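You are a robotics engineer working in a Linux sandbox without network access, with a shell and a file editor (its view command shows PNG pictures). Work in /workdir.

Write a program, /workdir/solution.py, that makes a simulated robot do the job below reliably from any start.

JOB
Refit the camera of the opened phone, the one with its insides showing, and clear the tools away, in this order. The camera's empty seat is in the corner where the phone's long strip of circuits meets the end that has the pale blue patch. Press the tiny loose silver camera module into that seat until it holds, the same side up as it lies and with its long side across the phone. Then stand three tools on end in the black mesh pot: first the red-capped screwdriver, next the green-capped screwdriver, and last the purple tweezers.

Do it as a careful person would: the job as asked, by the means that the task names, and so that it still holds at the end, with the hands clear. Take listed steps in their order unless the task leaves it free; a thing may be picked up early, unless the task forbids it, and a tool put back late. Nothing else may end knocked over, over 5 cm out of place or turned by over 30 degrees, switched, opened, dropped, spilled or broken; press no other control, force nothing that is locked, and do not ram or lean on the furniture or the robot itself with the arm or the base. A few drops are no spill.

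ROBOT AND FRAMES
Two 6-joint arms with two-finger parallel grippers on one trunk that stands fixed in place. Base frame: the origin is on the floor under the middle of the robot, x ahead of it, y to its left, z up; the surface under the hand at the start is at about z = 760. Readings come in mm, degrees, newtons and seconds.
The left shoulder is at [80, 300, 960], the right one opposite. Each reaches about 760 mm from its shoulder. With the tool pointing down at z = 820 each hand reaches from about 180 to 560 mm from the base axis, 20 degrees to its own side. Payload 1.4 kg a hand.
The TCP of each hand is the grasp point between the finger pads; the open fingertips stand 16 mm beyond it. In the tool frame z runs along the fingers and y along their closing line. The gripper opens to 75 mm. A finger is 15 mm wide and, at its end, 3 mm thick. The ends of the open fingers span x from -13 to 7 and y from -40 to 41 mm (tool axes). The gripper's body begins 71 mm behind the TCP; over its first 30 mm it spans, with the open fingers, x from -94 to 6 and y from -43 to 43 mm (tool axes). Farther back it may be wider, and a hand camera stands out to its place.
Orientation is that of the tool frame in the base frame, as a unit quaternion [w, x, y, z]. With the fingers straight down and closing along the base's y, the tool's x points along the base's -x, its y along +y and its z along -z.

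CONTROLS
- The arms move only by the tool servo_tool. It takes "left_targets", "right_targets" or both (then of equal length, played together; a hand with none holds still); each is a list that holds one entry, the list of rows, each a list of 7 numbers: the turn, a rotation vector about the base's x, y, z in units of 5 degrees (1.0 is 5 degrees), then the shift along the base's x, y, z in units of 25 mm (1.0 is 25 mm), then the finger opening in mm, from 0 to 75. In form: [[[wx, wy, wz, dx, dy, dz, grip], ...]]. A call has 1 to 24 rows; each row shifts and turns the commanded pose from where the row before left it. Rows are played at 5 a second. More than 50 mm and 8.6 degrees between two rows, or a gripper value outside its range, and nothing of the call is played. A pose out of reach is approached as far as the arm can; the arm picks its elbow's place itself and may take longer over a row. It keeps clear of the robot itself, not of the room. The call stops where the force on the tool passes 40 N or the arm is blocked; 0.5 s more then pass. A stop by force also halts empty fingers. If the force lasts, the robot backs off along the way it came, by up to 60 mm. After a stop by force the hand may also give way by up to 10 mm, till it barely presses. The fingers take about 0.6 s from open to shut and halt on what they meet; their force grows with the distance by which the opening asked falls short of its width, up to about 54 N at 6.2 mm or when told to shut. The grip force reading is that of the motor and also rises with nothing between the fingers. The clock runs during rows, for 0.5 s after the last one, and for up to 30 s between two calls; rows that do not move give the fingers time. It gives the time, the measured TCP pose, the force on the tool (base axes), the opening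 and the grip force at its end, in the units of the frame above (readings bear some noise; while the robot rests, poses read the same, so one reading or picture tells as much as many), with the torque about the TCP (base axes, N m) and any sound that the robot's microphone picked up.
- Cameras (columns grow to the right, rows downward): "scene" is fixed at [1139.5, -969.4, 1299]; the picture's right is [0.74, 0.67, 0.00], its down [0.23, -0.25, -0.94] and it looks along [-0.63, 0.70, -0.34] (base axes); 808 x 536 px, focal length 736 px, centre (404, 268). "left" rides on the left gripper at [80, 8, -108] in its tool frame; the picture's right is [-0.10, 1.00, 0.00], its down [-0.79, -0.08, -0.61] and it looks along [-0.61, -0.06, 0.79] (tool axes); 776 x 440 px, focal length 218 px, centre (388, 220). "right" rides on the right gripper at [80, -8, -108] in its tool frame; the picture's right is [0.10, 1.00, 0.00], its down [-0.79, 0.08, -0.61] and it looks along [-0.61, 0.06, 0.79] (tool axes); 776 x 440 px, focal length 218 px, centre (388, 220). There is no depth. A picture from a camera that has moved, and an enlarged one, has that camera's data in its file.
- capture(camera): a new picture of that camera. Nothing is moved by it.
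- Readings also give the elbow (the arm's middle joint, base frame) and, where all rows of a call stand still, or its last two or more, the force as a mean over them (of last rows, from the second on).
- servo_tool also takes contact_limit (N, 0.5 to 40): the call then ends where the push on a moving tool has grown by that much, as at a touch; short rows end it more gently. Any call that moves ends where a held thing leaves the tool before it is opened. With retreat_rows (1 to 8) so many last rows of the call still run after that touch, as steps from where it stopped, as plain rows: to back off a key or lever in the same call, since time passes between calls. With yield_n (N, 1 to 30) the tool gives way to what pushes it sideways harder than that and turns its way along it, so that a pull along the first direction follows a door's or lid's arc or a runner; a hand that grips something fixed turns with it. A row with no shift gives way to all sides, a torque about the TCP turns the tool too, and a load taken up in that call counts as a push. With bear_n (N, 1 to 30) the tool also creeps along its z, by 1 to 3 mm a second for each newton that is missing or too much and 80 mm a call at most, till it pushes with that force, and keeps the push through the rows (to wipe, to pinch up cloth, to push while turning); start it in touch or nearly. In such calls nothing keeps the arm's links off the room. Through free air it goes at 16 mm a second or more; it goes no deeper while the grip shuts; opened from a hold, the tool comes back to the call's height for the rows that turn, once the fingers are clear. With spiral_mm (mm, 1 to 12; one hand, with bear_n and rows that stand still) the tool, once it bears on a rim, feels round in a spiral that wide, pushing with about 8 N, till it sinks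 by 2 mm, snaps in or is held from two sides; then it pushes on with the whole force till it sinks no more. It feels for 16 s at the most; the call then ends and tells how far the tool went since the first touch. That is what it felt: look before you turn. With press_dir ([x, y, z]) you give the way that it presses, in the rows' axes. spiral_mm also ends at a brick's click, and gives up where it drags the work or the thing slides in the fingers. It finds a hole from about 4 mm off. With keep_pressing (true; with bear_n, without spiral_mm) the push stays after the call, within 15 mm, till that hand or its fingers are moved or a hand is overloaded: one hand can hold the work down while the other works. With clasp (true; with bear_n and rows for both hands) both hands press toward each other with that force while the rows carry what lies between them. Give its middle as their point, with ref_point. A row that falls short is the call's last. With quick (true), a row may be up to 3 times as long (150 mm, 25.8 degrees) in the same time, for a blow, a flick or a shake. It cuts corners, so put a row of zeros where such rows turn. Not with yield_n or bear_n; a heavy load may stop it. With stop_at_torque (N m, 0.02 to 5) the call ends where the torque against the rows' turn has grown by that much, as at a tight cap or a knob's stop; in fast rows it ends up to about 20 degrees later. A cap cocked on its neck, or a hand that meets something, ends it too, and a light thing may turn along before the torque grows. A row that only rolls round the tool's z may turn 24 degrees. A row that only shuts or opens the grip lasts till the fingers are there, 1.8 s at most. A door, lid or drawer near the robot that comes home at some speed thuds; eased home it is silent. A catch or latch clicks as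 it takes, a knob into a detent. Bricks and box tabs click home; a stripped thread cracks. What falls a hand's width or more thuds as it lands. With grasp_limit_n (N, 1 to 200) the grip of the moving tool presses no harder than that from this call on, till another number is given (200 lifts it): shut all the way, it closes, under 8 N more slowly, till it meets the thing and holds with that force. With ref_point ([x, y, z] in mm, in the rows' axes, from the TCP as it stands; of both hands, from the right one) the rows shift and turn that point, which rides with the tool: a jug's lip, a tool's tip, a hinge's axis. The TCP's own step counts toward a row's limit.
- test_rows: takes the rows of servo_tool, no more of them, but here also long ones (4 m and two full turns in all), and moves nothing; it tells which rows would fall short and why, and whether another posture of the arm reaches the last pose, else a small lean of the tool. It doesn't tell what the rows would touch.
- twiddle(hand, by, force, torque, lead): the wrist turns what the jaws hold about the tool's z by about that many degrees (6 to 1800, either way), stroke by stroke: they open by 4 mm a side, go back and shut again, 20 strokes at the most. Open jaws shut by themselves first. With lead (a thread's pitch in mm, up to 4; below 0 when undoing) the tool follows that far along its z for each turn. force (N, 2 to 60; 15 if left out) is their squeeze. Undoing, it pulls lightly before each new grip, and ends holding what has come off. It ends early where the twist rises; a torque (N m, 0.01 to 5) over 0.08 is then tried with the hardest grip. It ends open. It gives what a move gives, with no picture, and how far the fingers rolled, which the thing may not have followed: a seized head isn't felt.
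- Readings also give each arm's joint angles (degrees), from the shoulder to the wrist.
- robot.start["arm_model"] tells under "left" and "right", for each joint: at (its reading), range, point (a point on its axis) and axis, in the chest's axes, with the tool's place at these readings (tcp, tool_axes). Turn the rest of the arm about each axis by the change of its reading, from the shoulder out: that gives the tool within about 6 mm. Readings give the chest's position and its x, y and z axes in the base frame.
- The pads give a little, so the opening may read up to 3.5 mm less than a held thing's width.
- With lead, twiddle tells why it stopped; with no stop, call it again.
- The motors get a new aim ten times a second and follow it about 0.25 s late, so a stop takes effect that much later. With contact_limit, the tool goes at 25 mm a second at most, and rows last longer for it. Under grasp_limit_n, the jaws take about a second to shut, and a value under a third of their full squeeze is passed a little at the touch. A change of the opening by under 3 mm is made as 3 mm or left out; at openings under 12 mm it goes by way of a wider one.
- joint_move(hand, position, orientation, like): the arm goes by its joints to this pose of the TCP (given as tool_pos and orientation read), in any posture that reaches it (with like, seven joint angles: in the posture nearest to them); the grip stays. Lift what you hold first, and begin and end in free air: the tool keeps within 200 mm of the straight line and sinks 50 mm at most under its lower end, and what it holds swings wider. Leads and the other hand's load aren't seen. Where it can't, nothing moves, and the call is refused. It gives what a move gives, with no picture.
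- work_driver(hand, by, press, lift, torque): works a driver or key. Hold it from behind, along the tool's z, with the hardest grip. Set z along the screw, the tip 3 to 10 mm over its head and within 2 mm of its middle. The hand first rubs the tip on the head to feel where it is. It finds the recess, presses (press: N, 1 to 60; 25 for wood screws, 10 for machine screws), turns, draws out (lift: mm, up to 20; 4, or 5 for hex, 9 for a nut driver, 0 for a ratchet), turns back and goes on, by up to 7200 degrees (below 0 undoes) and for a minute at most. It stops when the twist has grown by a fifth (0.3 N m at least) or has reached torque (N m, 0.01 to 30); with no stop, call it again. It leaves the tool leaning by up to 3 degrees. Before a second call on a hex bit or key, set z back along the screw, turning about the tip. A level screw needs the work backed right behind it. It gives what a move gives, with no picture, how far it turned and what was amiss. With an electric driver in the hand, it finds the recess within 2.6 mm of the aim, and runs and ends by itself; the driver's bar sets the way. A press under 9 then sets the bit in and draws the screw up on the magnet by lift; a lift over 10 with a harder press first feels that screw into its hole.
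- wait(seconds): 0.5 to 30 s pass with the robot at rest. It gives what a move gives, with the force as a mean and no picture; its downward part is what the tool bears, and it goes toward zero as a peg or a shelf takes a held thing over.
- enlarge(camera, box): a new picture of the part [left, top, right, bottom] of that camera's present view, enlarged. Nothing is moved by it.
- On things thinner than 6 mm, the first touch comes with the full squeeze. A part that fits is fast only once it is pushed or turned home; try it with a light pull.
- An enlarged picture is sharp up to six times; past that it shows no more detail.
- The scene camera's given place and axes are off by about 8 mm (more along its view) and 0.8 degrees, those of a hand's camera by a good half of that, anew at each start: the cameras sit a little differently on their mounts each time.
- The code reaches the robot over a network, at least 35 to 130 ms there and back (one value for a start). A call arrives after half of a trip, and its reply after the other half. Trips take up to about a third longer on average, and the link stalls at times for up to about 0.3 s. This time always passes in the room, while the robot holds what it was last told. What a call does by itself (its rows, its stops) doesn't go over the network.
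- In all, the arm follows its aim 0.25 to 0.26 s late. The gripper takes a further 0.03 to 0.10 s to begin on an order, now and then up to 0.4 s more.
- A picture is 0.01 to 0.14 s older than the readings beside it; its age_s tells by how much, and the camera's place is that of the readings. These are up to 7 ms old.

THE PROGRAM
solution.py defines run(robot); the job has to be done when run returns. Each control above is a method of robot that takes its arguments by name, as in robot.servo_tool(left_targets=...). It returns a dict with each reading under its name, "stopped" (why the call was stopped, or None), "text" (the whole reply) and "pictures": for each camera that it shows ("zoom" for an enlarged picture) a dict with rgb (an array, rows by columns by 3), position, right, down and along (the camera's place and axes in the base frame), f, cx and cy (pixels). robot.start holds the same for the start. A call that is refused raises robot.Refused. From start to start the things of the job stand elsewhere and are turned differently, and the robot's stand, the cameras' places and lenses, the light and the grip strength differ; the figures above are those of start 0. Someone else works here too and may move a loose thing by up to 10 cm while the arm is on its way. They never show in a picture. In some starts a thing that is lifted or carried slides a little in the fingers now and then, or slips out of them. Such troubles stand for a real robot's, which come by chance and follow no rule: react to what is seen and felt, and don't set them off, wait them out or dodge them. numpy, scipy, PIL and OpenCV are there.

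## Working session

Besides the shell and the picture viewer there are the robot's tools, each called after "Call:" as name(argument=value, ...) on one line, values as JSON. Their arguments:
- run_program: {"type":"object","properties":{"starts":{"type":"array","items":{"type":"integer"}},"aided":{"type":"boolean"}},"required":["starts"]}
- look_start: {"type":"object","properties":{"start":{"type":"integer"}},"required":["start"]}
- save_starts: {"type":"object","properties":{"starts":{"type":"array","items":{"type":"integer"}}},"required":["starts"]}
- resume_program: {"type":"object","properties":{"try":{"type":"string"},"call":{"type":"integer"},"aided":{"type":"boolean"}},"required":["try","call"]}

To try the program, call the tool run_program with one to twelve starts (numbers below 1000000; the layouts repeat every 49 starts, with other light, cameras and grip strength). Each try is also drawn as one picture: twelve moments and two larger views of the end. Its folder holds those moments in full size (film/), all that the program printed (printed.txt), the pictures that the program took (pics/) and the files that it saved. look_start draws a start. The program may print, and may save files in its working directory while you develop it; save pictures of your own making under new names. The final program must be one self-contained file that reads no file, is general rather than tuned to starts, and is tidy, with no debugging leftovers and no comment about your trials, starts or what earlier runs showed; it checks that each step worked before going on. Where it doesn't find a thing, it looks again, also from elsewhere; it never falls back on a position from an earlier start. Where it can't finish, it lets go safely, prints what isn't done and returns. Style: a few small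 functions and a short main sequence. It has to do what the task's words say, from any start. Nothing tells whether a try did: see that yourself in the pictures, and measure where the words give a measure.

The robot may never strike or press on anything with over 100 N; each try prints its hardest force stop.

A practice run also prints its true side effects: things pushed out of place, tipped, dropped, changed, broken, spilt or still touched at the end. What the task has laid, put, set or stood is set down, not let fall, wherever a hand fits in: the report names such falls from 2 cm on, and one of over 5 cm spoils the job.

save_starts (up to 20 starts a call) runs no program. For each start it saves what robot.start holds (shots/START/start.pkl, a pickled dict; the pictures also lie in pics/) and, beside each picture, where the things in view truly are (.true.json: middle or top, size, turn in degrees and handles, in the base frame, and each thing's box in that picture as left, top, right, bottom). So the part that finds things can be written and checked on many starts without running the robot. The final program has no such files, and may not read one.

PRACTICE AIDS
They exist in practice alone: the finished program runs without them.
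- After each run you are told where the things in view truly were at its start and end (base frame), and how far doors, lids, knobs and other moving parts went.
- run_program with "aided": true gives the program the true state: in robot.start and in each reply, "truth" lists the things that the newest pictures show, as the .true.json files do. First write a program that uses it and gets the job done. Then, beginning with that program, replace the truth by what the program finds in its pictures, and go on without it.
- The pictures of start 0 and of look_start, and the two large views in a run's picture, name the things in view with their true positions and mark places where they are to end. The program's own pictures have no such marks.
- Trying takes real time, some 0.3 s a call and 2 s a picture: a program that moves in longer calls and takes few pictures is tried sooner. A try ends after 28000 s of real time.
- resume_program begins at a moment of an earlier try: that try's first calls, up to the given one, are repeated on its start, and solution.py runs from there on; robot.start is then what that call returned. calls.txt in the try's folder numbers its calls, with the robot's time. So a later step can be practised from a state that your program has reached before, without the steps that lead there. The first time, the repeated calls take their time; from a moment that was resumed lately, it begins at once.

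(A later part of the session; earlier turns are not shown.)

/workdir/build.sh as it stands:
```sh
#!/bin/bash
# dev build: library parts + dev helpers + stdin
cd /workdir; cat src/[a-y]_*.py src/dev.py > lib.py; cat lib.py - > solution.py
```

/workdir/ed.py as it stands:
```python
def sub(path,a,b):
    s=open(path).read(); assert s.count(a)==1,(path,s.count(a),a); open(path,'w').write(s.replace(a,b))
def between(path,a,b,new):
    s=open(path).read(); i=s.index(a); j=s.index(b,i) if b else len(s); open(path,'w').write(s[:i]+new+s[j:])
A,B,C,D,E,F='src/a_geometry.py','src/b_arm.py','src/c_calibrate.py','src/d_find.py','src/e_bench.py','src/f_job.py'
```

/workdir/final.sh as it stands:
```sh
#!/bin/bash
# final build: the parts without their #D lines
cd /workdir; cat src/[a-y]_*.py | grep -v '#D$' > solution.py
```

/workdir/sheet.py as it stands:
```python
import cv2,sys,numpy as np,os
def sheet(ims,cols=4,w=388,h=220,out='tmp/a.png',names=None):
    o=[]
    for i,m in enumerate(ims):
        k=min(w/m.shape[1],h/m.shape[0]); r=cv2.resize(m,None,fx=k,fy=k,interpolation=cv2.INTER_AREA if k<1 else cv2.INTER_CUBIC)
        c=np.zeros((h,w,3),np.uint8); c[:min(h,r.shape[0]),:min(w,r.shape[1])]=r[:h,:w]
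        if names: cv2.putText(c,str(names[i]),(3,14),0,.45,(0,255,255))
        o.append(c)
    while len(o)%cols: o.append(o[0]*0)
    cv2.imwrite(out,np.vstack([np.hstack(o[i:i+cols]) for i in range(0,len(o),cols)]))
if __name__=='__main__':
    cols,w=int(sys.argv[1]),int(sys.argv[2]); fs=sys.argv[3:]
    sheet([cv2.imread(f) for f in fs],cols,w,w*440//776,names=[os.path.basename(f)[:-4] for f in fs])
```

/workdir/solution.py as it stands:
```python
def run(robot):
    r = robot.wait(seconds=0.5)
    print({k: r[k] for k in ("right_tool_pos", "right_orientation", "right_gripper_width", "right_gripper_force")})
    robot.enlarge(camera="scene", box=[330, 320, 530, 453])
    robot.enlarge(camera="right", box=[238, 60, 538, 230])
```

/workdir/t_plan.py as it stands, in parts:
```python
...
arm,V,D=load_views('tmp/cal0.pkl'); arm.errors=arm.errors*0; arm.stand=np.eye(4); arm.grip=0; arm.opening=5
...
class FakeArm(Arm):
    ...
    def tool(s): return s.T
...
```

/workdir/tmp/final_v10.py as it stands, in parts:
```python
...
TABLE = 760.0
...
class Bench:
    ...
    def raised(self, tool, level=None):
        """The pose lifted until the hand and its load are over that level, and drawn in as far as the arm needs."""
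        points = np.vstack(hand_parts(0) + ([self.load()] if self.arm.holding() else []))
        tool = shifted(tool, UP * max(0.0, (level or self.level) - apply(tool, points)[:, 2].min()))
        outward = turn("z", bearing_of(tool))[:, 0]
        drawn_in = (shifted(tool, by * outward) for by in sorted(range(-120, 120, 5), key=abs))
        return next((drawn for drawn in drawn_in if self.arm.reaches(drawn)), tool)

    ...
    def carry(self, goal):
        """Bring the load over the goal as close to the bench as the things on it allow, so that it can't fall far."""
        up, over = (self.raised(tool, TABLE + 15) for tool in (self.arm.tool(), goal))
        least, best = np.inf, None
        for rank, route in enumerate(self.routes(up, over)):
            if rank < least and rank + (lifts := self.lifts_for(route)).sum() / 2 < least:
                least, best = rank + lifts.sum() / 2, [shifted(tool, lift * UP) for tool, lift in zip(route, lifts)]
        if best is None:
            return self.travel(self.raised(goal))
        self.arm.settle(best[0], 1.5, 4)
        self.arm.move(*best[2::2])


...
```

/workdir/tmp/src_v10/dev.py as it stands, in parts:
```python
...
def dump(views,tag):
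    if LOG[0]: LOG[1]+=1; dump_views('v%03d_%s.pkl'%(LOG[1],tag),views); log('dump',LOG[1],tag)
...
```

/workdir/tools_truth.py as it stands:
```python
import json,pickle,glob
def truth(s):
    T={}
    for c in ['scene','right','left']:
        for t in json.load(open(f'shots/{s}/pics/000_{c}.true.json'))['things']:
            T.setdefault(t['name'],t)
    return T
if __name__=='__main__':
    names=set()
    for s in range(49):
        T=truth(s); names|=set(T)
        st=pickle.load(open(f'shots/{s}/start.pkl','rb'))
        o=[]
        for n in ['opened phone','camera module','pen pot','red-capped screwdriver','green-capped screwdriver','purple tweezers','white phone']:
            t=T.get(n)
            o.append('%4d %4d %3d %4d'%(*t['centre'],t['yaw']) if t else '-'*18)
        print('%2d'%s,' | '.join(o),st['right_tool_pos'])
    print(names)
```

Call:
resume_program(try="049_start331", call=280)

```text
start 331: the program ran to its end; ended at 381 s after 3 calls; force stops 0; side effects: steel tweezers was pushed out of place; purple tweezers is still touched; purple tweezers leg is still touched; picture: runs/052_start331/film.png
truly, at the start (base frame, mm): opened phone middle [405.0, -156.0, 763.0], turned -100.0 degrees; red-capped screwdriver middle [428.0, -267.0, 766.0], turned 87.0 degrees; pen pot middle [569.0, -185.0, 809.0], turned -132.0 degrees; green-capped screwdriver middle [432.0, -310.0, 766.0], turned 87.0 degrees; purple tweezers middle [553.0, -313.0, 766.0], turned 39.0 degrees; steel pry card middle [413.0, -310.0, 760.0], turned -138.0 degrees; green swivel cap middle [493.0, -302.0, 770.0], turned to -2.9 degrees (shut 0.0, open 360.0); red swivel cap middle [489.0, -259.0, 770.0], turned to -2.9 degrees (shut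 0.0, open 360.0); heating plate switch middle [413.0, -418.0, 780.0], turned to -11.0 degrees (shut -11.0, open 11.0); steel tweezers leg middle [498.0, -329.0, 763.0], turned to -0.0 degrees (shut 0.0, open 1.0); steel tweezers middle [493.0, -325.0, 763.0], turned -154.0 degrees; purple tweezers leg middle [549.0, -313.0, 766.0], turned to -0.0 degrees (shut 0.0, open 1.0); camera module middle [490.0, -170.0, 761.0], turned -82.0 degrees; tape roll middle [566.0, -370.0, 770.0], turned -160.0 degrees; bubble wrap middle [582.0, -366.0, 761.0], its own corners [[533.0, -314.0, 761.0], [527.0, -410.0, 761.0], [631.0, -418.0, 761.0], [637.0, -322.0, 761.0]], 100% lying open; screen heating plate middle [511.0, -494.0, 771.0], turned -93.0 degrees
truly, at the end (base frame, mm): opened phone middle [405.0, -155.0, 763.0], turned -100.0 degrees; red-capped screwdriver middle [656.0, -111.0, 820.0], turned 125.0 degrees; pen pot middle [642.0, -127.0, 809.0], turned -132.0 degrees; green-capped screwdriver middle [644.0, -124.0, 813.0], turned 64.0 degrees; purple tweezers middle [522.0, -211.0, 786.0], turned 80.0 degrees; purple tweezers leg middle [519.0, -213.0, 785.0], turned to 1.1 degrees (shut 0.0, open 1.0); steel tweezers middle [461.0, -254.0, 763.0], turned -135.0 degrees; steel tweezers leg middle [467.0, -256.0, 763.0], turned to -0.0 degrees (shut 0.0, open 1.0); opened phone side key middle [449.0, -122.0, 764.0], slid to -0.0 (shut 0.0, open 1.0); camera module middle [435.0, -91.0, 763.0], turned -100.0 degrees; green swivel cap middle [676.0, -139.0, 864.0], turned to -0.2 degrees (shut 0.0, open 360.0); steel pry card middle [413.0, -310.0, 760.0], turned -138.0 degrees; red swivel cap middle [668.0, -97.0, 880.0], turned to -6.7 degrees (shut 0.0,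 open 360.0); tape roll middle [566.0, -370.0, 770.0], turned -160.0 degrees; bubble wrap middle [582.0, -366.0, 761.0], its own corners [[533.0, -314.0, 761.0], [527.0, -410.0, 761.0], [631.0, -418.0, 761.0], [637.0, -322.0, 761.0]], 100% lying open; cracked black phone middle [455.0, -4.0, 764.0], turned -88.0 degrees
truly, parts that move: green swivel cap turns from 0 (shut) to 360 (open) degrees: -2.9 at the start, -2.9 to -0.2 on the way, -0.2 at the end; red swivel cap turns from 0 (shut) to 360 (open) degrees: -2.9 at the start, -6.7 to -2.9 on the way, -6.7 at the end; heating plate switch turns from -11 (shut) to 11 (open) degrees: -11 at the start, -11 to -11 on the way, -11 at the end; steel tweezers leg turns from 0 (shut) to 1 (open) degrees: -0 at the start, -0 to -0 on the way, -0 at the end; purple tweezers leg turns from 0 (shut) to 1 (open) degrees: -0 at the start, -0 to 1.1 on the way, 1.1 at the end; opened phone side key slides from 0 (shut) to 1 (open) mm: -0 at the start, -0 to -0 on the way, -0 at the end; cracked black phone side key slides from 0 (shut) to 1 (open) mm: -0 at the start, -0 to -0 on the way, -0 at the end
{'right_tool_pos': [530.3, -182.9, 806.0], 'right_orientation': [0.107, -0.647, 0.753, 0.053], 'right_gripper_width': 7.5, 'right_gripper_force': 32.0}
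```

```bash
cd /workdir; python sheet.py 2 776 runs/05[012]_start331/pics/*zoom.png; ls runs/05[012]_start331/pics/
```

```text
runs/050_start331/pics/:
319_zoom.json
319_zoom.png
320_zoom.json
320_zoom.png

runs/051_start331/pics/:
321_zoom.json
321_zoom.png
322_zoom.json
322_zoom.png

runs/052_start331/pics/:
322_zoom.json
322_zoom.png
323_zoom.json
323_zoom.png
```

View /workdir/tmp/a.png

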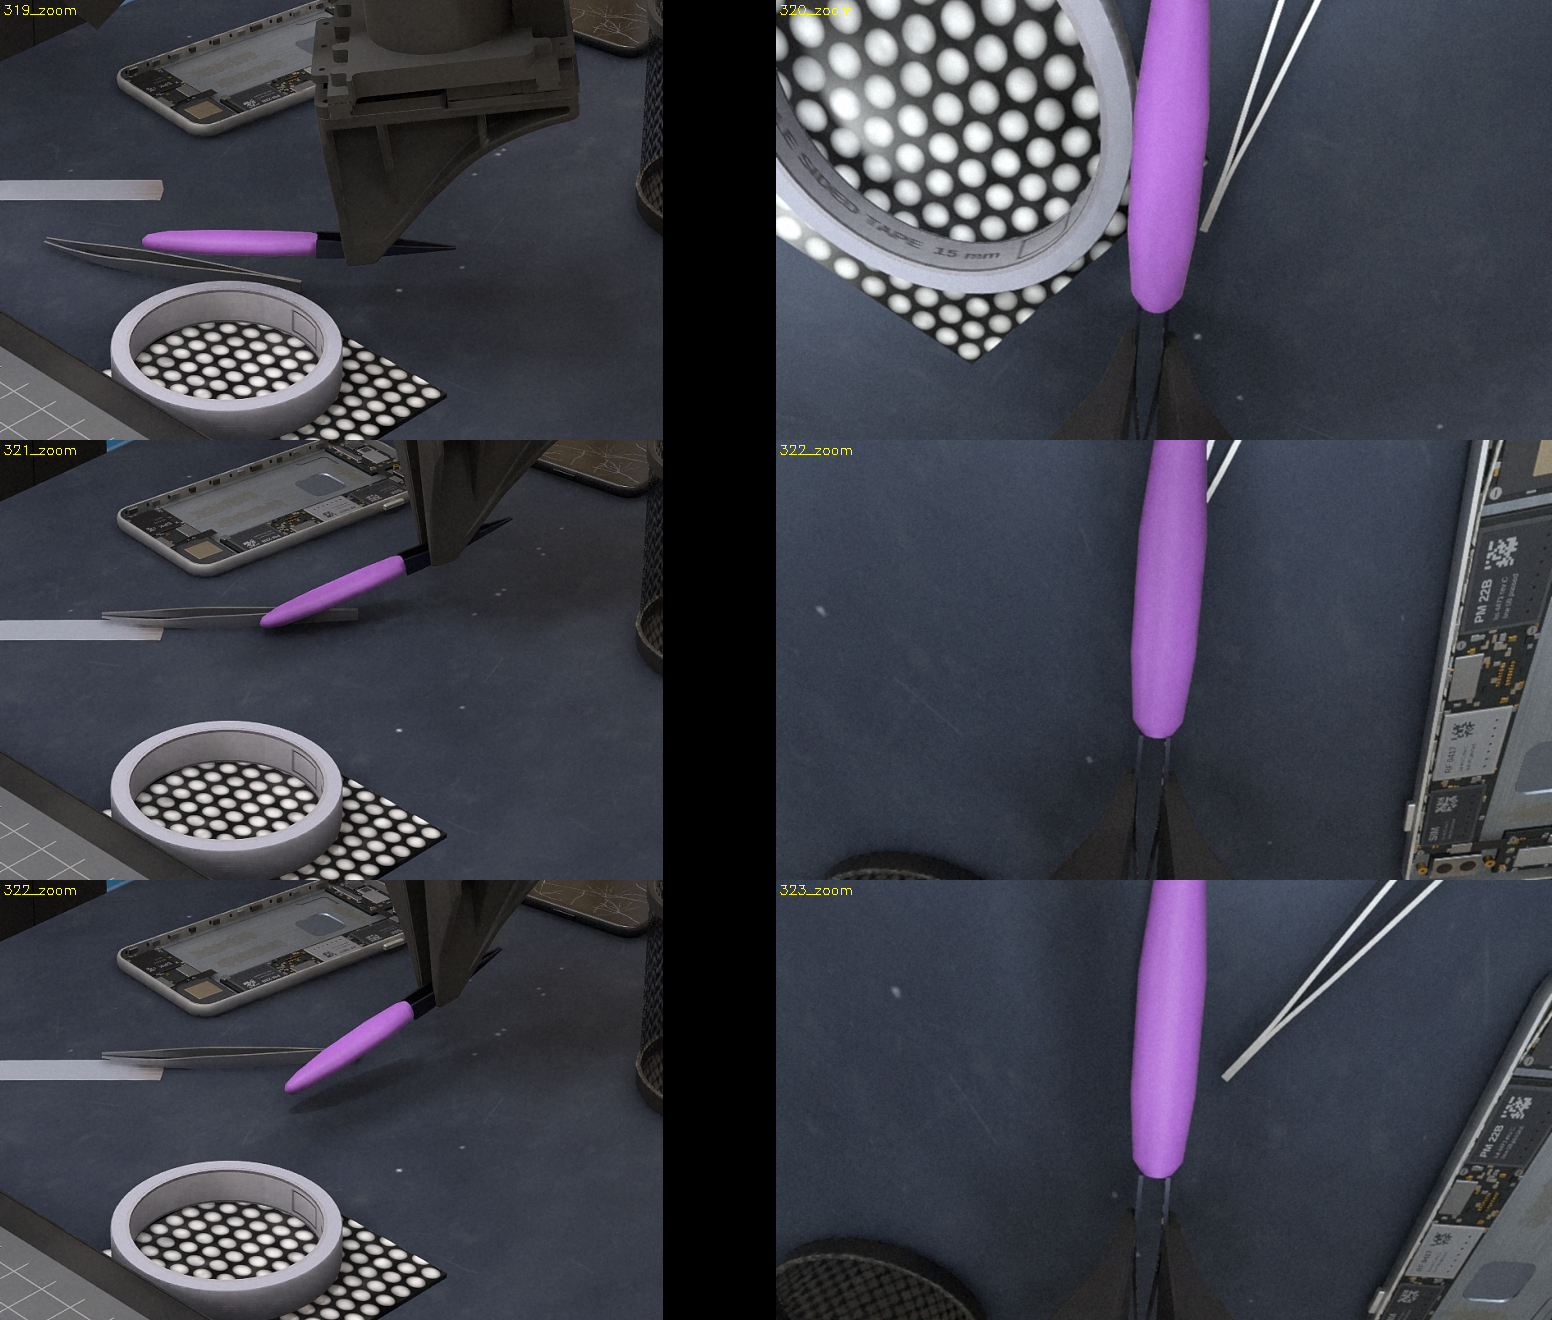

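```bash
cd /workdir; python - <<'E'
from ed import *
sub(E,'''        """Bring the load over the goal as close to the bench as the things on it allow, so that it can't fall far."""
        up, over = (self.raised(tool, TABLE + 15) for tool in (self.arm.tool(), goal))
''','''        """Bring the load over the goal low, so that it can't fall far, but with room for a long tool's end to droop."""
        level = TABLE + (15 if self.hold.thing.small else 40)
        up, over = (self.raised(tool, level) for tool in (self.arm.tool(), goal))
''')
E
./build.sh </dev/null; (timeout 560 python t_plan.py "range(0,49,2)" > tmp/p0.txt 2>&1 &  timeout 560 python t_plan.py "range(1,49,2)" > tmp/p1.txt 2>&1; wait); cat tmp/p0.txt tmp/p1.txt | sort -n | awk -F'|' '{split($1,a," "); print a[1] "|" $2 "|" $3 "|" $4}' | cut -c1-170; ./final.sh; awk 'length>120' solution.py; diff solution.py tmp/final_v10.py
```

```text
0| R(a22 w9 p0 c0)L40/40/40/40s100D(a-30 w9 p0 c0) | D(a-30 w9 p0 c6) | D(a-30 w15 p0 c7)
1| R(a22 w9 p0 c0)L40/40/40/40s0D(a-30 w9 p0 c3) | D(a-30 w9 p0 c10) | R(a22 w15 p36 c17)L40/40/40/40s-100D(a-30 w15 p0 c0)
2| R(a22 w9 p0 c0)L40/40/40/40s0D(a-30 w9 p0 c2) | D(a-30 w9 p0 c0) | R(a22 w15 p36 c9)L40/40/40/40s60D(a-30 w15 p0 c0)
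3| D(a-30 w9 p10 c2) | D(a-30 w9 p10 c3) | R(a22 w15 p36 c12)L40/40/40/40s-100D(a-30 w15 p0 c0)
4| R(a22 w9 p0 c0)L40/40/40/40s40D(a-30 w9 p0 c0) | D(a-30 w9 p0 c4) | D(a-30 w15 p0 c8)
5| D(a-30 w9 p10 c8) | D(a-30 w9 p0 c0) | R(a22 w15 p36 c9)L40/40/40/40s60D(a-30 w15 p0 c0)
6| D(a-30 w9 p0 c7) | D(a-30 w9 p0 c0) | R(a-30 w15 p36 c22)L152/152/152/152s80D(a-30 w15 p0 c0)
7| D(a-30 w9 p10 c7) | D(a-30 w9 p0 c4) | D(a-30 w15 p0 c0)
8| D(a-30 w9 p0 c0) | D(a-30 w9 p0 c0) | R(a22 w15 p30 c8)L40/40/40/40s60D(a-30 w15 p0 c0)
9| D(a-30 w9 p0 c0) | D(a-30 w9 p0 c0) | R(a22 w15 p10 c6)L40/40/40/40s60D(a-30 w15 p0 c0)
10| R(a22 w9 p0 c0)L40/40/40/40s0D(a-30 w9 p10 c2) | D(a-30 w9 p0 c0) | D(a-30 w15 p0 c7)
11| D(a-30 w9 p10 c5) | D(a-30 w9 p0 c0) | D(a-30 w15 p0 c14)
12| D(a-30 w9 p10 c13) | D(a-30 w9 p0 c0) | R(a22 w15 p30 c8)L40/40/40/40s60D(a-30 w15 p0 c0)
13| D(a-30 w9 p10 c3) | D(a-30 w9 p0 c0) | D(a-30 w15 p0 c0)
14| D(a-30 w9 p10 c13) | D(a-30 w9 p0 c0) | R(a22 w15 p36 c9)L40/40/40/40s60D(a-30 w15 p0 c0)
15| D(a-30 w9 p10 c2) | D(a-30 w9 p0 c0) | R(a22 w15 p36 c11)L40/40/40/40s60D(a-30 w15 p0 c0)
16| D(a-30 w9 p0 c0) | D(a-30 w9 p0 c0) | R(a22 w15 p0 c4)L40/40/40/40s-120D(a-30 w15 p0 c0)
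17| D(a-30 w9 p0 c0) | D(a-30 w9 p0 c0) | R(a22 w15 p10 c6)L40/40/40/40s60D(a-30 w15 p0 c0)
18| D(a-30 w9 p10 c2) | D(a-30 w9 p0 c0) | R(a22 w15 p30 c8)L40/40/40/40s60D(a-30 w15 p0 c0)
19| D(a-30 w9 p0 c9) | D(a-30 w9 p0 c0) | R(a22 w15 p30 c8)L40/40/40/40s40D(a-30 w15 p0 c0)
20| D(a-30 w9 p10 c14) | D(a-30 w9 p10 c13) | D(a-30 w15 p0 c6)
21| D(a-30 w9 p0 c0) | D(a-30 w9 p0 c0) | R(a-30 w15 p20 c5)L40/40/40/40s-80D(a-30 w15 p0 c0)
22| D(a-30 w9 p0 c0) | D(a-30 w9 p0 c0) | R(a22 w15 p10 c6)L40/40/40/40s80D(a-30 w15 p0 c0)
23| R(a22 w9 p0 c0)L40/40/40/40s0D(a-30 w9 p0 c1) | D(a-30 w9 p0 c7) | R(a22 w15 p36 c19)L40/40/40/40s40D(a-30 w15 p0 c0)
24| D(a-30 w9 p0 c1) | D(a-30 w9 p0 c0) | R(a22 w15 p30 c8)L40/40/40/40s-120D(a-30 w15 p0 c0)
25| D(a-30 w9 p0 c0) | D(a-30 w9 p0 c0) | R(a22 w15 p10 c6)L40/40/40/40s80D(a-30 w15 p0 c0)
26| D(a-30 w9 p0 c0) | D(a-30 w9 p0 c0) | R(a22 w15 p10 c6)L40/40/40/40s60D(a-30 w15 p0 c0)
27| D(a-30 w9 p0 c0) | D(a-30 w9 p0 c0) | R(a22 w15 p30 c8)L40/40/40/40s60D(a-30 w15 p0 c0)
28| D(a-30 w9 p10 c14) | D(a-30 w9 p0 c0) | D(a-30 w15 p0 c0)
29| D(a-30 w9 p0 c0) | D(a-30 w9 p0 c0) | R(a22 w15 p10 c6)L40/40/40/40s-100D(a-30 w15 p0 c1)
30| D(a-30 w9 p10 c14) | D(a-30 w9 p0 c0) | R(a22 w15 p36 c9)L40/40/40/40s60D(a-30 w15 p0 c0)
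31| R(a22 w9 p0 c0)L40/40/40/40s0D(a-30 w9 p0 c0) | D(a-30 w9 p0 c0) | R(a22 w15 p36 c9)L40/40/40/40s-80D(a-30 w15 p0 c0)
32| D(a-30 w9 p10 c12) | D(a-30 w9 p0 c0) | R(a22 w15 p30 c8)L40/40/40/40s60D(a-30 w15 p0 c0)
33| R(a22 w9 p0 c0)L40/40/40/40s-20D(a-30 w9 p0 c0) | D(a-30 w9 p0 c0) | R(a22 w15 p36 c11)L40/40/40/40s20D(a-30 w15 p0 c0)
34| D(a-30 w9 p10 c13) | D(a-30 w9 p10 c7) | R(a22 w15 p42 c21)L152/152/152/152s40D(a-30 w15 p0 c0)
35| D(a-30 w9 p0 c5) | D(a-30 w9 p0 c0) | R(a22 w15 p30 c8)L40/40/40/40s60D(a-30 w15 p0 c0)
36| D(a-30 w9 p0 c0) | D(a-30 w9 p0 c0) | R(a-30 w15 p30 c7)L40/40/40/40s40D(a-30 w15 p0 c0)
37| R(a22 w9 p0 c0)L40/40/40/40s0D(a-30 w9 p0 c1) | D(a-30 w9 p0 c0) | R(a22 w15 p36 c9)L152/152/152/152s40D(a-30 w15 p0 c0)
38| D(a-30 w9 p0 c0) | D(a-30 w9 p0 c0) | R(a22 w15 p10 c6)L40/40/40/40s-120D(a-30 w15 p0 c0)
39| R(a22 w9 p0 c0)L40/40/40/40s0D(a-30 w9 p0 c1) | D(a-30 w9 p0 c3) | R(a22 w15 p36 c13)L40/40/40/40s20D(a-30 w15 p0 c0)
40| D(a-30 w9 p10 c4) | D(a-30 w9 p0 c1) | D(a-30 w15 p0 c2)
41| D(a-30 w9 p10 c12) | D(a-30 w9 p0 c5) | R(a22 w15 p36 c20)L152/152/152/152s40D(a-30 w15 p0 c0)
42| D(a-30 w9 p10 c2) | D(a-30 w9 p0 c0) | R(a22 w15 p36 c9)L40/40/40/40s40D(a-30 w15 p0 c0)
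43| D(a-30 w9 p10 c4) | D(a-30 w9 p0 c0) | R(a22 w15 p36 c9)L40/40/40/40s60D(a-30 w15 p0 c0)
44| R(a22 w9 p0 c0)L40/40/40/40s-40D(a-30 w9 p0 c0) | D(a-30 w9 p0 c0) | R(a22 w15 p30 c8)L40/40/40/40s-100D(a-30 w15 p0 c0)
45| D(a-30 w9 p10 c2) | D(a-30 w9 p0 c0) | R(a22 w15 p30 c8)L40/40/40/40s-100D(a-30 w15 p0 c0)
46| D(a-30 w9 p0 c5) | D(a-30 w9 p0 c0) | R(a22 w15 p0 c4)L40/42/52/40s60D(a-30 w15 p0 c0)
47| D(a-30 w9 p0 c0) | D(a-30 w9 p0 c0) | D(a-30 w15 p0 c0)
48| D(a-30 w9 p0 c2) | D(a-30 w9 p0 c0) | D(a-30 w15 p0 c0)
719,721c719,720
<         """Bring the load over the goal low, so that it can't fall far, but with room for a long tool's end to droop."""
<         level = TABLE + (15 if self.hold.thing.small else 40)
<         up, over = (self.raised(tool, level) for tool in (self.arm.tool(), goal))
---
>         """Bring the load over the goal as close to the bench as the things on it allow, so that it can't fall far."""
>         up, over = (self.raised(tool, TABLE + 15) for tool in (self.arm.tool(), goal))
```

```bash
cd /workdir; cp lib.py tmp/lib11.py; for L in 15 30 35; do sed "s/else 40)$/else $L)/" tmp/lib11.py > lib.py; grep -c "thing.small else $L)" lib.py; timeout 180 python t_plan.py "[6,34,37,41]" | awk -F'|' -v L=$L '{split($1,a," "); print L, a[1] "|" $4}'; done; cp tmp/lib11.py lib.py
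```

```text
2
15 6| R(a-30 w15 p36 c22)L152/152/152/152s80D(a-30 w15 p0 c0)
15 34| R(a22 w15 p42 c21)L152/152/152/152s40D(a-30 w15 p0 c0)
15 37| R(a22 w15 p36 c9)L152/152/152/152s40D(a-30 w15 p0 c0)
15 41| R(a22 w15 p36 c20)L152/152/152/152s40D(a-30 w15 p0 c0)
2
30 6| R(a-30 w15 p36 c22)L152/152/152/152s80D(a-30 w15 p0 c0)
30 34| R(a22 w15 p42 c21)L152/152/152/152s40D(a-30 w15 p0 c0)
30 37| R(a22 w15 p36 c9)L152/152/152/152s40D(a-30 w15 p0 c0)
30 41| R(a22 w15 p36 c20)L152/152/152/152s40D(a-30 w15 p0 c0)
2
35 6| R(a-30 w15 p36 c22)L152/152/152/152s80D(a-30 w15 p0 c0)
35 34| R(a22 w15 p42 c21)L152/152/152/152s40D(a-30 w15 p0 c0)
35 37| R(a22 w15 p36 c9)L152/152/152/152s40D(a-30 w15 p0 c0)
35 41| R(a22 w15 p36 c20)L152/152/152/152s40D(a-30 w15 p0 c0)
```

```bash
cd /workdir; ./final.sh; cp solution.py tmp/final_v11.py; rm -rf tmp/src_v11; cp -r src tmp/src_v11; grep -n "thing.small else 40" solution.py; grep -c "log(\|dump(" solution.py; grep -n "[^.]log(\|dump(" solution.py
```

```text
720:        level = TABLE + (15 if self.hold.thing.small else 40)
884:    arm.set_grip(0, grasp_limit_n=5 if thing.small else 40)
3
```

Call:
run_program(starts=[331,342,343,344,345,346,347,348,349,350,351,352])

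```text
start 331: the program ran to its end; ended at 623 s after 459 calls; force stops 0; side effects: none; picture: runs/053_start331/film.png
truly, at the start (base frame, mm): opened phone middle [405.0, -156.0, 763.0], turned -100.0 degrees; red-capped screwdriver middle [428.0, -267.0, 766.0], turned 87.0 degrees; pen pot middle [569.0, -185.0, 809.0], turned -132.0 degrees; green-capped screwdriver middle [432.0, -310.0, 766.0], turned 87.0 degrees; purple tweezers middle [553.0, -313.0, 766.0], turned 39.0 degrees; steel pry card middle [413.0, -310.0, 760.0], turned -138.0 degrees; green swivel cap middle [493.0, -302.0, 770.0], turned to -2.9 degrees (shut 0.0, open 360.0); red swivel cap middle [489.0, -259.0, 770.0], turned to -2.9 degrees (shut 0.0, open 360.0); heating plate switch middle [413.0, -418.0, 780.0], turned to -11.0 degrees (shut -11.0, open 11.0); steel tweezers leg middle [498.0, -329.0, 763.0], turned to -0.0 degrees (shut 0.0, open 1.0); steel tweezers middle [493.0, -325.0, 763.0], turned -154.0 degrees; purple tweezers leg middle [549.0, -313.0, 766.0], turned to -0.0 degrees (shut 0.0, open 1.0); camera module middle [490.0, -170.0, 761.0], turned -82.0 degrees; tape roll middle [566.0, -370.0, 770.0], turned -160.0 degrees; bubble wrap middle [582.0, -366.0, 761.0], its own corners [[533.0, -314.0, 761.0], [527.0, -410.0, 761.0], [631.0, -418.0, 761.0], [637.0, -322.0, 761.0]], 100% lying open; screen heating plate middle [511.0, -494.0, 771.0], turned -93.0 degrees
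truly, at the end (base frame, mm): opened phone middle [405.0, -156.0, 763.0], turned -100.0 degrees; red-capped screwdriver middle [580.0, -169.0, 819.0], turned 86.0 degrees; pen pot middle [569.0, -184.0, 809.0], turned -131.0 degrees; green-capped screwdriver middle [587.0, -188.0, 819.0], turned -8.0 degrees; purple tweezers middle [570.0, -181.0, 816.0], turned -168.0 degrees; steel pry card middle [413.0, -310.0, 760.0], turned -138.0 degrees; steel tweezers leg middle [485.0, -311.0, 763.0], turned to -0.0 degrees (shut 0.0, open 1.0); heating plate switch middle [413.0, -418.0, 780.0], turned to -11.0 degrees (shut -11.0, open 11.0); steel tweezers middle [481.0, -305.0, 763.0], turned -175.0 degrees; green swivel cap middle [607.0, -196.0, 878.0], turned to -3.6 degrees (shut 0.0, open 360.0); purple tweezers leg middle [572.0, -184.0, 818.0], turned to -0.0 degrees (shut 0.0, open 1.0); red swivel cap middle [596.0, -155.0, 878.0], turned to -8.1 degrees (shut 0.0, open 360.0); tape roll middle [566.0, -370.0, 770.0], turned -160.0 degrees; white phone middle [456.0, 79.0, 765.0], turned -85.0 degrees; yellowed phone case middle [456.0, 79.0, 765.0], turned -85.0 degrees; opened phone side key middle [449.0, -123.0, 764.0], slid to -0.0 (shut 0.0, open 1.0)
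truly, parts that move: green swivel cap turns from 0 (shut) to 360 (open) degrees: -2.9 at the start, -5.1 to -2.9 on the way, -3.6 at the end; red swivel cap turns from 0 (shut) to 360 (open) degrees: -2.9 at the start, -8.1 to -0.4 on the way, -8.1 at the end; heating plate switch turns from -11 (shut) to 11 (open) degrees: -11 at the start, -11 to -11 on the way, -11 at the end; steel tweezers leg turns from 0 (shut) to 1 (open) degrees: -0 at the start, -0 to -0 on the way, -0 at the end; purple tweezers leg turns from 0 (shut) to 1 (open) degrees: -0 at the start, -0 to 1.1 on the way, -0 at the end; heating plate dial turns from 0 (shut) to 240 (open) degrees: 0 at the start, 0 to 0 on the way, 0 at the end; cracked black phone side key slides from 0 (shut) to 1 (open) mm: -0 at the start, -0 to -0 on the way, -0 at the end; white phone side key slides from 0 (shut) to 1 (open) mm: -0 at the start, -0 to -0 on the way, -0 at the end
The job is done.

start 342: the program ran to its end; ended at 539 s after 362 calls; force stops 0; side effects: pen pot was pushed out of place; picture: runs/053_start342/film.png
truly, at the start (base frame, mm): opened phone middle [360.0, -143.0, 763.0], turned 155.0 degrees; red-capped screwdriver middle [428.0, -267.0, 766.0], turned 87.0 degrees; pen pot middle [593.0, -164.0, 809.0], turned 38.0 degrees; green-capped screwdriver middle [432.0, -310.0, 766.0], turned 87.0 degrees; purple tweezers middle [432.0, -372.0, 764.0], turned 173.0 degrees; steel pry card middle [413.0, -310.0, 760.0], turned -138.0 degrees; purple tweezers leg middle [434.0, -375.0, 764.0], turned to -0.0 degrees (shut 0.0, open 1.0); green swivel cap middle [493.0, -302.0, 770.0], turned to -2.9 degrees (shut 0.0, open 360.0); red swivel cap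 middle [489.0, -259.0, 770.0], turned to -2.9 degrees (shut 0.0, open 360.0); heating plate switch middle [413.0, -418.0, 780.0], turned to -11.0 degrees (shut -11.0, open 11.0); opened phone side key middle [380.0, -194.0, 764.0], slid to -0.0 (shut 0.0, open 1.0); steel tweezers leg middle [498.0, -329.0, 763.0], turned to -0.0 degrees (shut 0.0, open 1.0); steel tweezers middle [493.0, -325.0, 763.0], turned -154.0 degrees; camera module middle [490.0, -170.0, 761.0], turned -82.0 degrees; tape roll middle [566.0, -370.0, 770.0], turned -160.0 degrees; bubble wrap middle [582.0, -366.0, 761.0], its own corners [[533.0, -314.0, 761.0], [527.0, -410.0, 761.0], [630.0, -418.0, 761.0], [637.0, -322.0, 761.0]], 100% lying open
truly, at the end (base frame, mm): opened phone middle [360.0, -143.0, 763.0], turned 155.0 degrees; red-capped screwdriver middle [543.0, -155.0, 819.0], turned 87.0 degrees; pen pot middle [530.0, -168.0, 809.0], turned 49.0 degrees; green-capped screwdriver middle [546.0, -174.0, 819.0], turned -3.0 degrees; purple tweezers middle [531.0, -167.0, 816.0], turned -166.0 degrees; steel pry card middle [413.0, -310.0, 760.0], turned -138.0 degrees; heating plate switch middle [413.0, -418.0, 780.0], turned to -11.0 degrees (shut -11.0, open 11.0); camera module middle [414.0, -189.0, 763.0], turned -24.0 degrees; steel tweezers leg middle [498.0, -329.0, 763.0], turned to -0.0 degrees (shut 0.0, open 1.0); steel tweezers middle [493.0, -325.0, 763.0], turned -154.0 degrees; green swivel cap middle [567.0, -179.0, 877.0], turned to -5.8 degrees (shut 0.0, open 360.0); purple tweezers leg middle [533.0, -169.0, 818.0], turned to -0.0 degrees (shut 0.0, open 1.0); red swivel cap middle [555.0, -137.0, 878.0], turned to 9.1 degrees (shut 0.0, open 360.0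); tape roll middle [566.0, -370.0, 770.0], turned -160.0 degrees; white phone middle [456.0, 79.0, 765.0], turned -85.0 degrees; yellowed phone case middle [456.0, 79.0, 765.0], turned -85.0 degrees
truly, parts that move: purple tweezers leg turns from 0 (shut) to 1 (open) degrees: -0 at the start, -0 to -0 on the way, -0 at the end; green swivel cap turns from 0 (shut) to 360 (open) degrees: -2.9 at the start, -5.9 to -2.9 on the way, -5.8 at the end; red swivel cap turns from 0 (shut) to 360 (open) degrees: -2.9 at the start, -2.9 to 9.1 on the way, 9.1 at the end; heating plate switch turns from -11 (shut) to 11 (open) degrees: -11 at the start, -11 to -11 on the way, -11 at the end; opened phone side key slides from 0 (shut) to 1 (open) mm: -0 at the start, -0 to -0 on the way, -0 at the end; steel tweezers leg turns from 0 (shut) to 1 (open) degrees: -0 at the start, -0 to -0 on the way, -0 at the end; heating plate dial turns from 0 (shut) to 240 (open) degrees: 0 at the start, 0 to 0 on the way, 0 at the end; cracked black phone side key slides from 0 (shut) to 1 (open) mm: -0 at the start, -0 to -0 on the way, -0 at the end
Trying again: the pot has been moved
The job is done.

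start 343: the program ran to its end; ended at 503 s after 372 calls; force stops 0; side effects: none; picture: runs/053_start343/film.png
truly, at the start (base frame, mm): opened phone middle [419.0, -161.0, 763.0], turned 144.0 degrees; red-capped screwdriver middle [478.0, -267.0, 766.0], turned 87.0 degrees; pen pot middle [624.0, -197.0, 809.0], turned 109.0 degrees; green-capped screwdriver middle [482.0, -310.0, 766.0], turned 87.0 degrees; purple tweezers middle [478.0, -373.0, 764.0], turned -171.0 degrees; steel pry card middle [463.0, -310.0, 760.0], turned -138.0 degrees; purple tweezers leg middle [481.0, -375.0, 764.0], turned to -0.0 degrees (shut 0.0, open 1.0); heating plate switch middle [463.0, -418.0, 780.0], turned to -11.0 degrees (shut -11.0, open 11.0); green swivel cap middle [543.0, -302.0, 770.0], turned to -2.9 degrees (shut 0.0, open 360.0); red swivel cap middle [539.0, -259.0, 770.0], turned to -2.9 degrees (shut 0.0, open 360.0); steel tweezers leg middle [548.0, -329.0, 763.0], turned to -0.0 degrees (shut 0.0, open 1.0); steel tweezers middle [543.0, -325.0, 763.0], turned -154.0 degrees; camera module middle [540.0, -170.0, 761.0], turned -82.0 degrees; tape roll middle [616.0, -370.0, 770.0], turned -160.0 degrees; heating plate dial middle [464.0, -541.0, 788.0], turned to 0.0 degrees (shut 0.0, open 240.0); white phone middle [506.0, 79.0, 765.0], turned -85.0 degrees
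truly, at the end (base frame, mm): opened phone middle [419.0, -161.0, 763.0], turned 144.0 degrees; red-capped screwdriver middle [635.0, -183.0, 819.0], turned 44.0 degrees; pen pot middle [622.0, -196.0, 809.0], turned 109.0 degrees; green-capped screwdriver middle [625.0, -195.0, 813.0], turned 91.0 degrees; purple tweezers middle [619.0, -189.0, 818.0], turned -169.0 degrees; steel pry card middle [463.0, -310.0, 760.0], turned -138.0 degrees; opened phone side key middle [429.0, -215.0, 764.0], slid to -0.0 (shut 0.0, open 1.0); camera module middle [464.0, -216.0, 763.0], turned 142.0 degrees; heating plate switch middle [463.0, -418.0, 780.0], turned to -11.0 degrees (shut -11.0, open 11.0); steel tweezers leg middle [548.0, -329.0, 763.0], turned to -0.0 degrees (shut 0.0, open 1.0); steel tweezers middle [543.0, -325.0, 763.0], turned -154.0 degrees; white phone middle [506.0, 79.0, 765.0], turned -85.0 degrees; yellowed phone case middle [506.0, 79.0, 765.0], turned -85.0 degrees; purple tweezers leg middle [620.0, -191.0, 821.0], turned to -0.0 degrees (shut 0.0, open 1.0); green swivel cap middle [649.0, -220.0, 864.0], turned to -16.6 degrees (shut 0.0, open 360.0); heating plate dial middle [464.0, -541.0, 788.0], turned to 0.0 degrees (shut 0.0, open 240.0)
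truly, parts that move: purple tweezers leg turns from 0 (shut) to 1 (open) degrees: -0 at the start, -0 to -0 on the way, -0 at the end; heating plate switch turns from -11 (shut) to 11 (open) degrees: -11 at the start, -11 to -11 on the way, -11 at the end; green swivel cap turns from 0 (shut) to 360 (open) degrees: -2.9 at the start, -17.1 to -2.6 on the way, -16.6 at the end; red swivel cap turns from 0 (shut) to 360 (open) degrees: -2.9 at the start, -3.6 to 0.8 on the way, 0.4 at the end; steel tweezers leg turns from 0 (shut) to 1 (open) degrees: -0 at the start, -0 to -0 on the way, -0 at the end; heating plate dial turns from 0 (shut) to 240 (open) degrees: 0 at the start, 0 to 0 on the way, 0 at the end; opened phone side key slides from 0 (shut) to 1 (open) mm: -0 at the start, -0 to -0 on the way, -0 at the end; cracked black phone side key slides from 0 (shut) to 1 (open) mm: -0 at the start, -0 to -0 on the way, -0 at the end
The job is done.

start 344: the program ran to its end; ended at 589 s after 406 calls; force stops 0; side effects: none; picture: runs/053_start344/film.png
truly, at the start (base frame, mm): opened phone middle [437.0, -137.0, 763.0], turned 45.0 degrees; red-capped screwdriver middle [478.0, -267.0, 766.0], turned 87.0 degrees; pen pot middle [605.0, -201.0, 809.0], turned 5.0 degrees; green-capped screwdriver middle [482.0, -310.0, 766.0], turned 87.0 degrees; purple tweezers middle [603.0, -313.0, 766.0], turned 39.0 degrees; steel pry card middle [463.0, -310.0, 760.0], turned -138.0 degrees; heating plate switch middle [463.0, -418.0, 780.0], turned to -11.0 degrees (shut -11.0, open 11.0); green swivel cap middle [543.0, -302.0, 770.0], turned to -2.9 degrees (shut 0.0, open 360.0); red swivel cap middle [539.0, -259.0, 770.0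], turned to -2.9 degrees (shut 0.0, open 360.0); steel tweezers leg middle [548.0, -329.0, 763.0], turned to -0.0 degrees (shut 0.0, open 1.0); steel tweezers middle [543.0, -325.0, 763.0], turned -154.0 degrees; opened phone side key middle [382.0, -139.0, 764.0], slid to -0.0 (shut 0.0, open 1.0); camera module middle [540.0, -170.0, 761.0], turned -82.0 degrees; purple tweezers leg middle [599.0, -313.0, 766.0], turned to -0.0 degrees (shut 0.0, open 1.0); tape roll middle [616.0, -370.0, 770.0], turned -160.0 degrees; heating plate dial middle [464.0, -541.0, 788.0], turned to 0.0 degrees (shut 0.0, open 240.0)
truly, at the end (base frame, mm): opened phone middle [437.0, -137.0, 763.0], turned 45.0 degrees; red-capped screwdriver middle [618.0, -206.0, 813.0], turned 112.0 degrees; pen pot middle [609.0, -200.0, 809.0], turned 7.0 degrees; green-capped screwdriver middle [607.0, -207.0, 813.0], turned -20.0 degrees; purple tweezers middle [602.0, -193.0, 820.0], turned -162.0 degrees; steel pry card middle [463.0, -310.0, 760.0], turned -138.0 degrees; heating plate switch middle [463.0, -418.0, 780.0], turned to -11.0 degrees (shut -11.0, open 11.0); camera module middle [375.0, -172.0, 763.0], turned -136.0 degrees; opened phone side key middle [382.0, -138.0, 764.0], slid to -0.0 (shut 0.0, open 1.0); steel tweezers leg middle [548.0, -329.0, 763.0], turned to -0.0 degrees (shut 0.0, open 1.0); steel tweezers middle [543.0, -325.0, 763.0], turned -154.0 degrees; white phone middle [506.0, 79.0, 765.0], turned -85.0 degrees; yellowed phone case middle [506.0, 79.0, 765.0], turned -85.0 degrees; purple tweezers leg middle [603.0, -196.0, 823.0], turned to -0.0 degrees (shut 0.0, open 1.0); green swivel cap middle [639.0, -220.0, 865.0], turned to -6.8 degrees (shut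 0.0, open 360.0); red swivel cap middle [637.0, -177.0, 864.0], turned to 2.3 degrees (shut 0.0, open 360.0)
truly, parts that move: heating plate switch turns from -11 (shut) to 11 (open) degrees: -11 at the start, -11 to -11 on the way, -11 at the end; green swivel cap turns from 0 (shut) to 360 (open) degrees: -2.9 at the start, -9.6 to -2.5 on the way, -6.8 at the end; red swivel cap turns from 0 (shut) to 360 (open) degrees: -2.9 at the start, -7.2 to 2.7 on the way, 2.3 at the end; steel tweezers leg turns from 0 (shut) to 1 (open) degrees: -0 at the start, -0 to -0 on the way, -0 at the end; opened phone side key slides from 0 (shut) to 1 (open) mm: -0 at the start, -0 to -0 on the way, -0 at the end; purple tweezers leg turns from 0 (shut) to 1 (open) degrees: -0 at the start, -0 to 1.1 on the way, -0 at the end; heating plate dial turns from 0 (shut) to 240 (open) degrees: 0 at the start, 0 to 0 on the way, 0 at the end; cracked black phone side key slides from 0 (shut) to 1 (open) mm: -0 at the start, -0 to -0 on the way, -0 at the end
The job is done.

start 345: the program ran to its end; ended at 715 s after 514 calls; force stops 0; side effects: none; picture: runs/053_start345/film.png
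truly, at the start (base frame, mm): opened phone middle [333.0, -148.0, 763.0], turned -142.0 degrees; red-capped screwdriver middle [378.0, -267.0, 766.0], turned 87.0 degrees; pen pot middle [518.0, -181.0, 809.0], turned -61.0 degrees; green-capped screwdriver middle [382.0, -310.0, 766.0], turned 87.0 degrees; purple tweezers middle [503.0, -313.0, 766.0], turned 39.0 degrees; green swivel cap middle [443.0, -302.0, 770.0], turned to -2.9 degrees (shut 0.0, open 360.0); steel pry card middle [363.0, -310.0, 760.0], turned -138.0 degrees; red swivel cap middle [439.0, -259.0, 770.0], turned to -2.9 degrees (shut 0.0, open 360.0); steel tweezers leg middle [448.0, -329.0, 763.0], turned to -0.0 degrees (shut 0.0, open 1.0); steel tweezers middle [443.0, -325.0, 763.0], turned -154.0 degrees; purple tweezers leg middle [499.0, -313.0, 766.0], turned to -0.0 degrees (shut 0.0, open 1.0); heating plate switch middle [363.0, -418.0, 780.0], turned to -11.0 degrees (shut -11.0, open 11.0); tape roll middle [516.0, -370.0, 770.0], turned -160.0 degrees; camera module middle [440.0, -170.0, 761.0], turned -82.0 degrees; bubble wrap middle [532.0, -366.0, 761.0], its own corners [[483.0, -314.0, 761.0], [477.0, -410.0, 761.0], [581.0, -418.0, 761.0], [587.0, -322.0, 761.0]], 100% lying open; opened phone side key middle [388.0, -153.0, 764.0], slid to -0.0 (shut 0.0, open 1.0)
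truly, at the end (base frame, mm): opened phone middle [333.0, -149.0, 763.0], turned -142.0 degrees; red-capped screwdriver middle [528.0, -165.0, 820.0], turned 80.0 degrees; pen pot middle [518.0, -181.0, 809.0], turned -61.0 degrees; green-capped screwdriver middle [522.0, -178.0, 813.0], turned 45.0 degrees; purple tweezers middle [515.0, -180.0, 819.0], turned 178.0 degrees; steel pry card middle [363.0, -310.0, 760.0], turned -138.0 degrees; steel tweezers leg middle [448.0, -329.0, 763.0], turned to -0.0 degrees (shut 0.0, open 1.0); steel tweezers middle [443.0, -325.0, 763.0], turned -154.0 degrees; heating plate switch middle [363.0, -418.0, 780.0], turned to -11.0 degrees (shut -11.0, open 11.0); green swivel cap middle [549.0, -200.0, 864.0], turned to -16.2 degrees (shut 0.0, open 360.0); purple tweezers leg middle [516.0, -177.0, 821.0], turned to -0.0 degrees (shut 0.0, open 1.0); tape roll middle [516.0, -370.0, 770.0], turned -160.0 degrees; red swivel cap middle [538.0, -146.0, 878.0], turned to -5.6 degrees (shut 0.0, open 360.0); bubble wrap middle [532.0, -366.0, 761.0], its own corners [[483.0, -314.0, 761.0], [477.0, -410.0, 761.0], [580.0, -418.0, 761.0], [587.0, -322.0, 761.0]], 100% lying open; white phone middle [406.0, 79.0, 765.0], turned -85.0 degrees; yellowed phone case middle [406.0, 79.0, 765.0], turned -85.0 degrees
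truly, parts that move: green swivel cap turns from 0 (shut) to 360 (open) degrees: -2.9 at the start, -17.5 to -2.7 on the way, -16.2 at the end; red swivel cap turns from 0 (shut) to 360 (open) degrees: -2.9 at the start, -6.3 to -2.9 on the way, -5.6 at the end; steel tweezers leg turns from 0 (shut) to 1 (open) degrees: -0 at the start, -0 to -0 on the way, -0 at the end; purple tweezers leg turns from 0 (shut) to 1 (open) degrees: -0 at the start, -0 to 1.1 on the way, -0 at the end; heating plate switch turns from -11 (shut) to 11 (open) degrees: -11 at the start, -11 to -11 on the way, -11 at the end; opened phone side key slides from 0 (shut) to 1 (open) mm: -0 at the start, -0 to -0 on the way, -0 at the end; heating plate dial turns from 0 (shut) to 240 (open) degrees: 0 at the start, 0 to 0 on the way, 0 at the end; cracked black phone side key slides from 0 (shut) to 1 (open) mm: -0 at the start, -0 to -0 on the way, -0 at the end
Trying again: stopped in row 10 (right hand): the held thing left the tool
Trying again: stopped in row 7 (right hand): the held thing left the tool
The job is done.

start 346: the program ran to its end; ended at 1631 s after 1104 calls; force stops 0; side effects: none; picture: runs/053_start346/film.png
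truly, at the start (base frame, mm): opened phone middle [477.0, -140.0, 763.0], turned 21.0 degrees; red-capped screwdriver middle [528.0, -267.0, 766.0], turned 87.0 degrees; pen pot middle [666.0, -122.0, 809.0], turned 70.0 degrees; green-capped screwdriver middle [532.0, -310.0, 766.0], turned 87.0 degrees; purple tweezers middle [653.0, -313.0, 766.0], turned 39.0 degrees; steel pry card middle [513.0, -310.0, 760.0], turned -138.0 degrees; heating plate switch middle [513.0, -418.0, 780.0], turned to -11.0 degrees (shut -11.0, open 11.0); opened phone side key middle [426.0, -119.0, 764.0], slid to -0.0 (shut 0.0, open 1.0); green swivel cap middle [593.0, -302.0, 770.0], turned to -2.9 degrees (shut 0.0, open 360.0); red swivel cap middle [589.0, -259.0, 770.0], turned to -2.9 degrees (shut 0.0, open 360.0); steel tweezers leg middle [598.0, -329.0, 763.0], turned to -0.0 degrees (shut 0.0, open 1.0); steel tweezers middle [593.0, -325.0, 763.0], turned -154.0 degrees; camera module middle [590.0, -170.0, 761.0], turned -82.0 degrees; purple tweezers leg middle [649.0, -313.0, 766.0], turned to -0.0 degrees (shut 0.0, open 1.0); heating plate dial middle [514.0, -541.0, 788.0], turned to 0.0 degrees (shut 0.0, open 240.0); used phone battery middle [450.0, -555.0, 762.0], turned -94.0 degrees
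truly, at the end (base frame, mm): opened phone middle [477.0, -140.0, 763.0], turned 21.0 degrees; red-capped screwdriver middle [595.0, -179.0, 766.0], turned 172.0 degrees; pen pot middle [734.0, -101.0, 809.0], turned 70.0 degrees; green-capped screwdriver middle [532.0, -310.0, 766.0], turned 87.0 degrees; purple tweezers middle [653.0, -313.0, 766.0], turned 39.0 degrees; steel pry card middle [513.0, -310.0, 760.0], turned -138.0 degrees; heating plate switch middle [513.0, -418.0, 780.0], turned to -11.0 degrees (shut -11.0, open 11.0); camera module middle [407.0, -147.0, 763.0], turned -159.0 degrees; opened phone side key middle [426.0, -119.0, 764.0], slid to -0.0 (shut 0.0, open 1.0); green swivel cap middle [593.0, -302.0, 770.0], turned to -2.9 degrees (shut 0.0, open 360.0); red swivel cap middle [584.0, -240.0, 770.0], turned to 22.5 degrees (shut 0.0, open 360.0); steel tweezers leg middle [598.0, -329.0, 763.0], turned to -0.0 degrees (shut 0.0, open 1.0); steel tweezers middle [593.0, -325.0, 763.0], turned -154.0 degrees; white phone middle [556.0, 79.0, 765.0], turned -85.0 degrees; yellowed phone case middle [556.0, 79.0, 765.0], turned -85.0 degrees; heating plate dial middle [514.0, -541.0, 788.0], turned to 0.0 degrees (shut 0.0, open 240.0)
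truly, parts that move: heating plate switch turns from -11 (shut) to 11 (open) degrees: -11 at the start, -11 to -11 on the way, -11 at the end; opened phone side key slides from 0 (shut) to 1 (open) mm: -0 at the start, -0 to -0 on the way, -0 at the end; green swivel cap turns from 0 (shut) to 360 (open) degrees: -2.9 at the start, -3 to -2.9 on the way, -2.9 at the end; red swivel cap turns from 0 (shut) to 360 (open) degrees: -2.9 at the start, -3.7 to 70.8 on the way, 22.5 at the end; steel tweezers leg turns from 0 (shut) to 1 (open) degrees: -0 at the start, -0 to -0 on the way, -0 at the end; purple tweezers leg turns from 0 (shut) to 1 (open) degrees: -0 at the start, -0 to -0 on the way, -0 at the end; heating plate dial turns from 0 (shut) to 240 (open) degrees: 0 at the start, 0 to 0 on the way, 0 at the end; white phone side key slides from 0 (shut) to 1 (open) mm: -0 at the start, -0 to -0 on the way, -0 at the end
Trying again: the pot has been moved
Trying again: stopped in row 7 (right hand): the held thing left the tool
Trying again: the tool does not go into the pot
Trying again: the tool does not go into the pot
Trying again: the tool does not go into the pot
Trying again: the tool does not go into the pot
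Trying again: the tool does not go into the pot
Trying again: the tool does not go into the pot
Trying again: stopped in row 5 (right hand): the held thing left the tool
Trying again: the tool does not go into the pot
Trying again: the tool does not go into the pot
Trying again: the tool does not go into the pot
Trying again: the tool does not go into the pot
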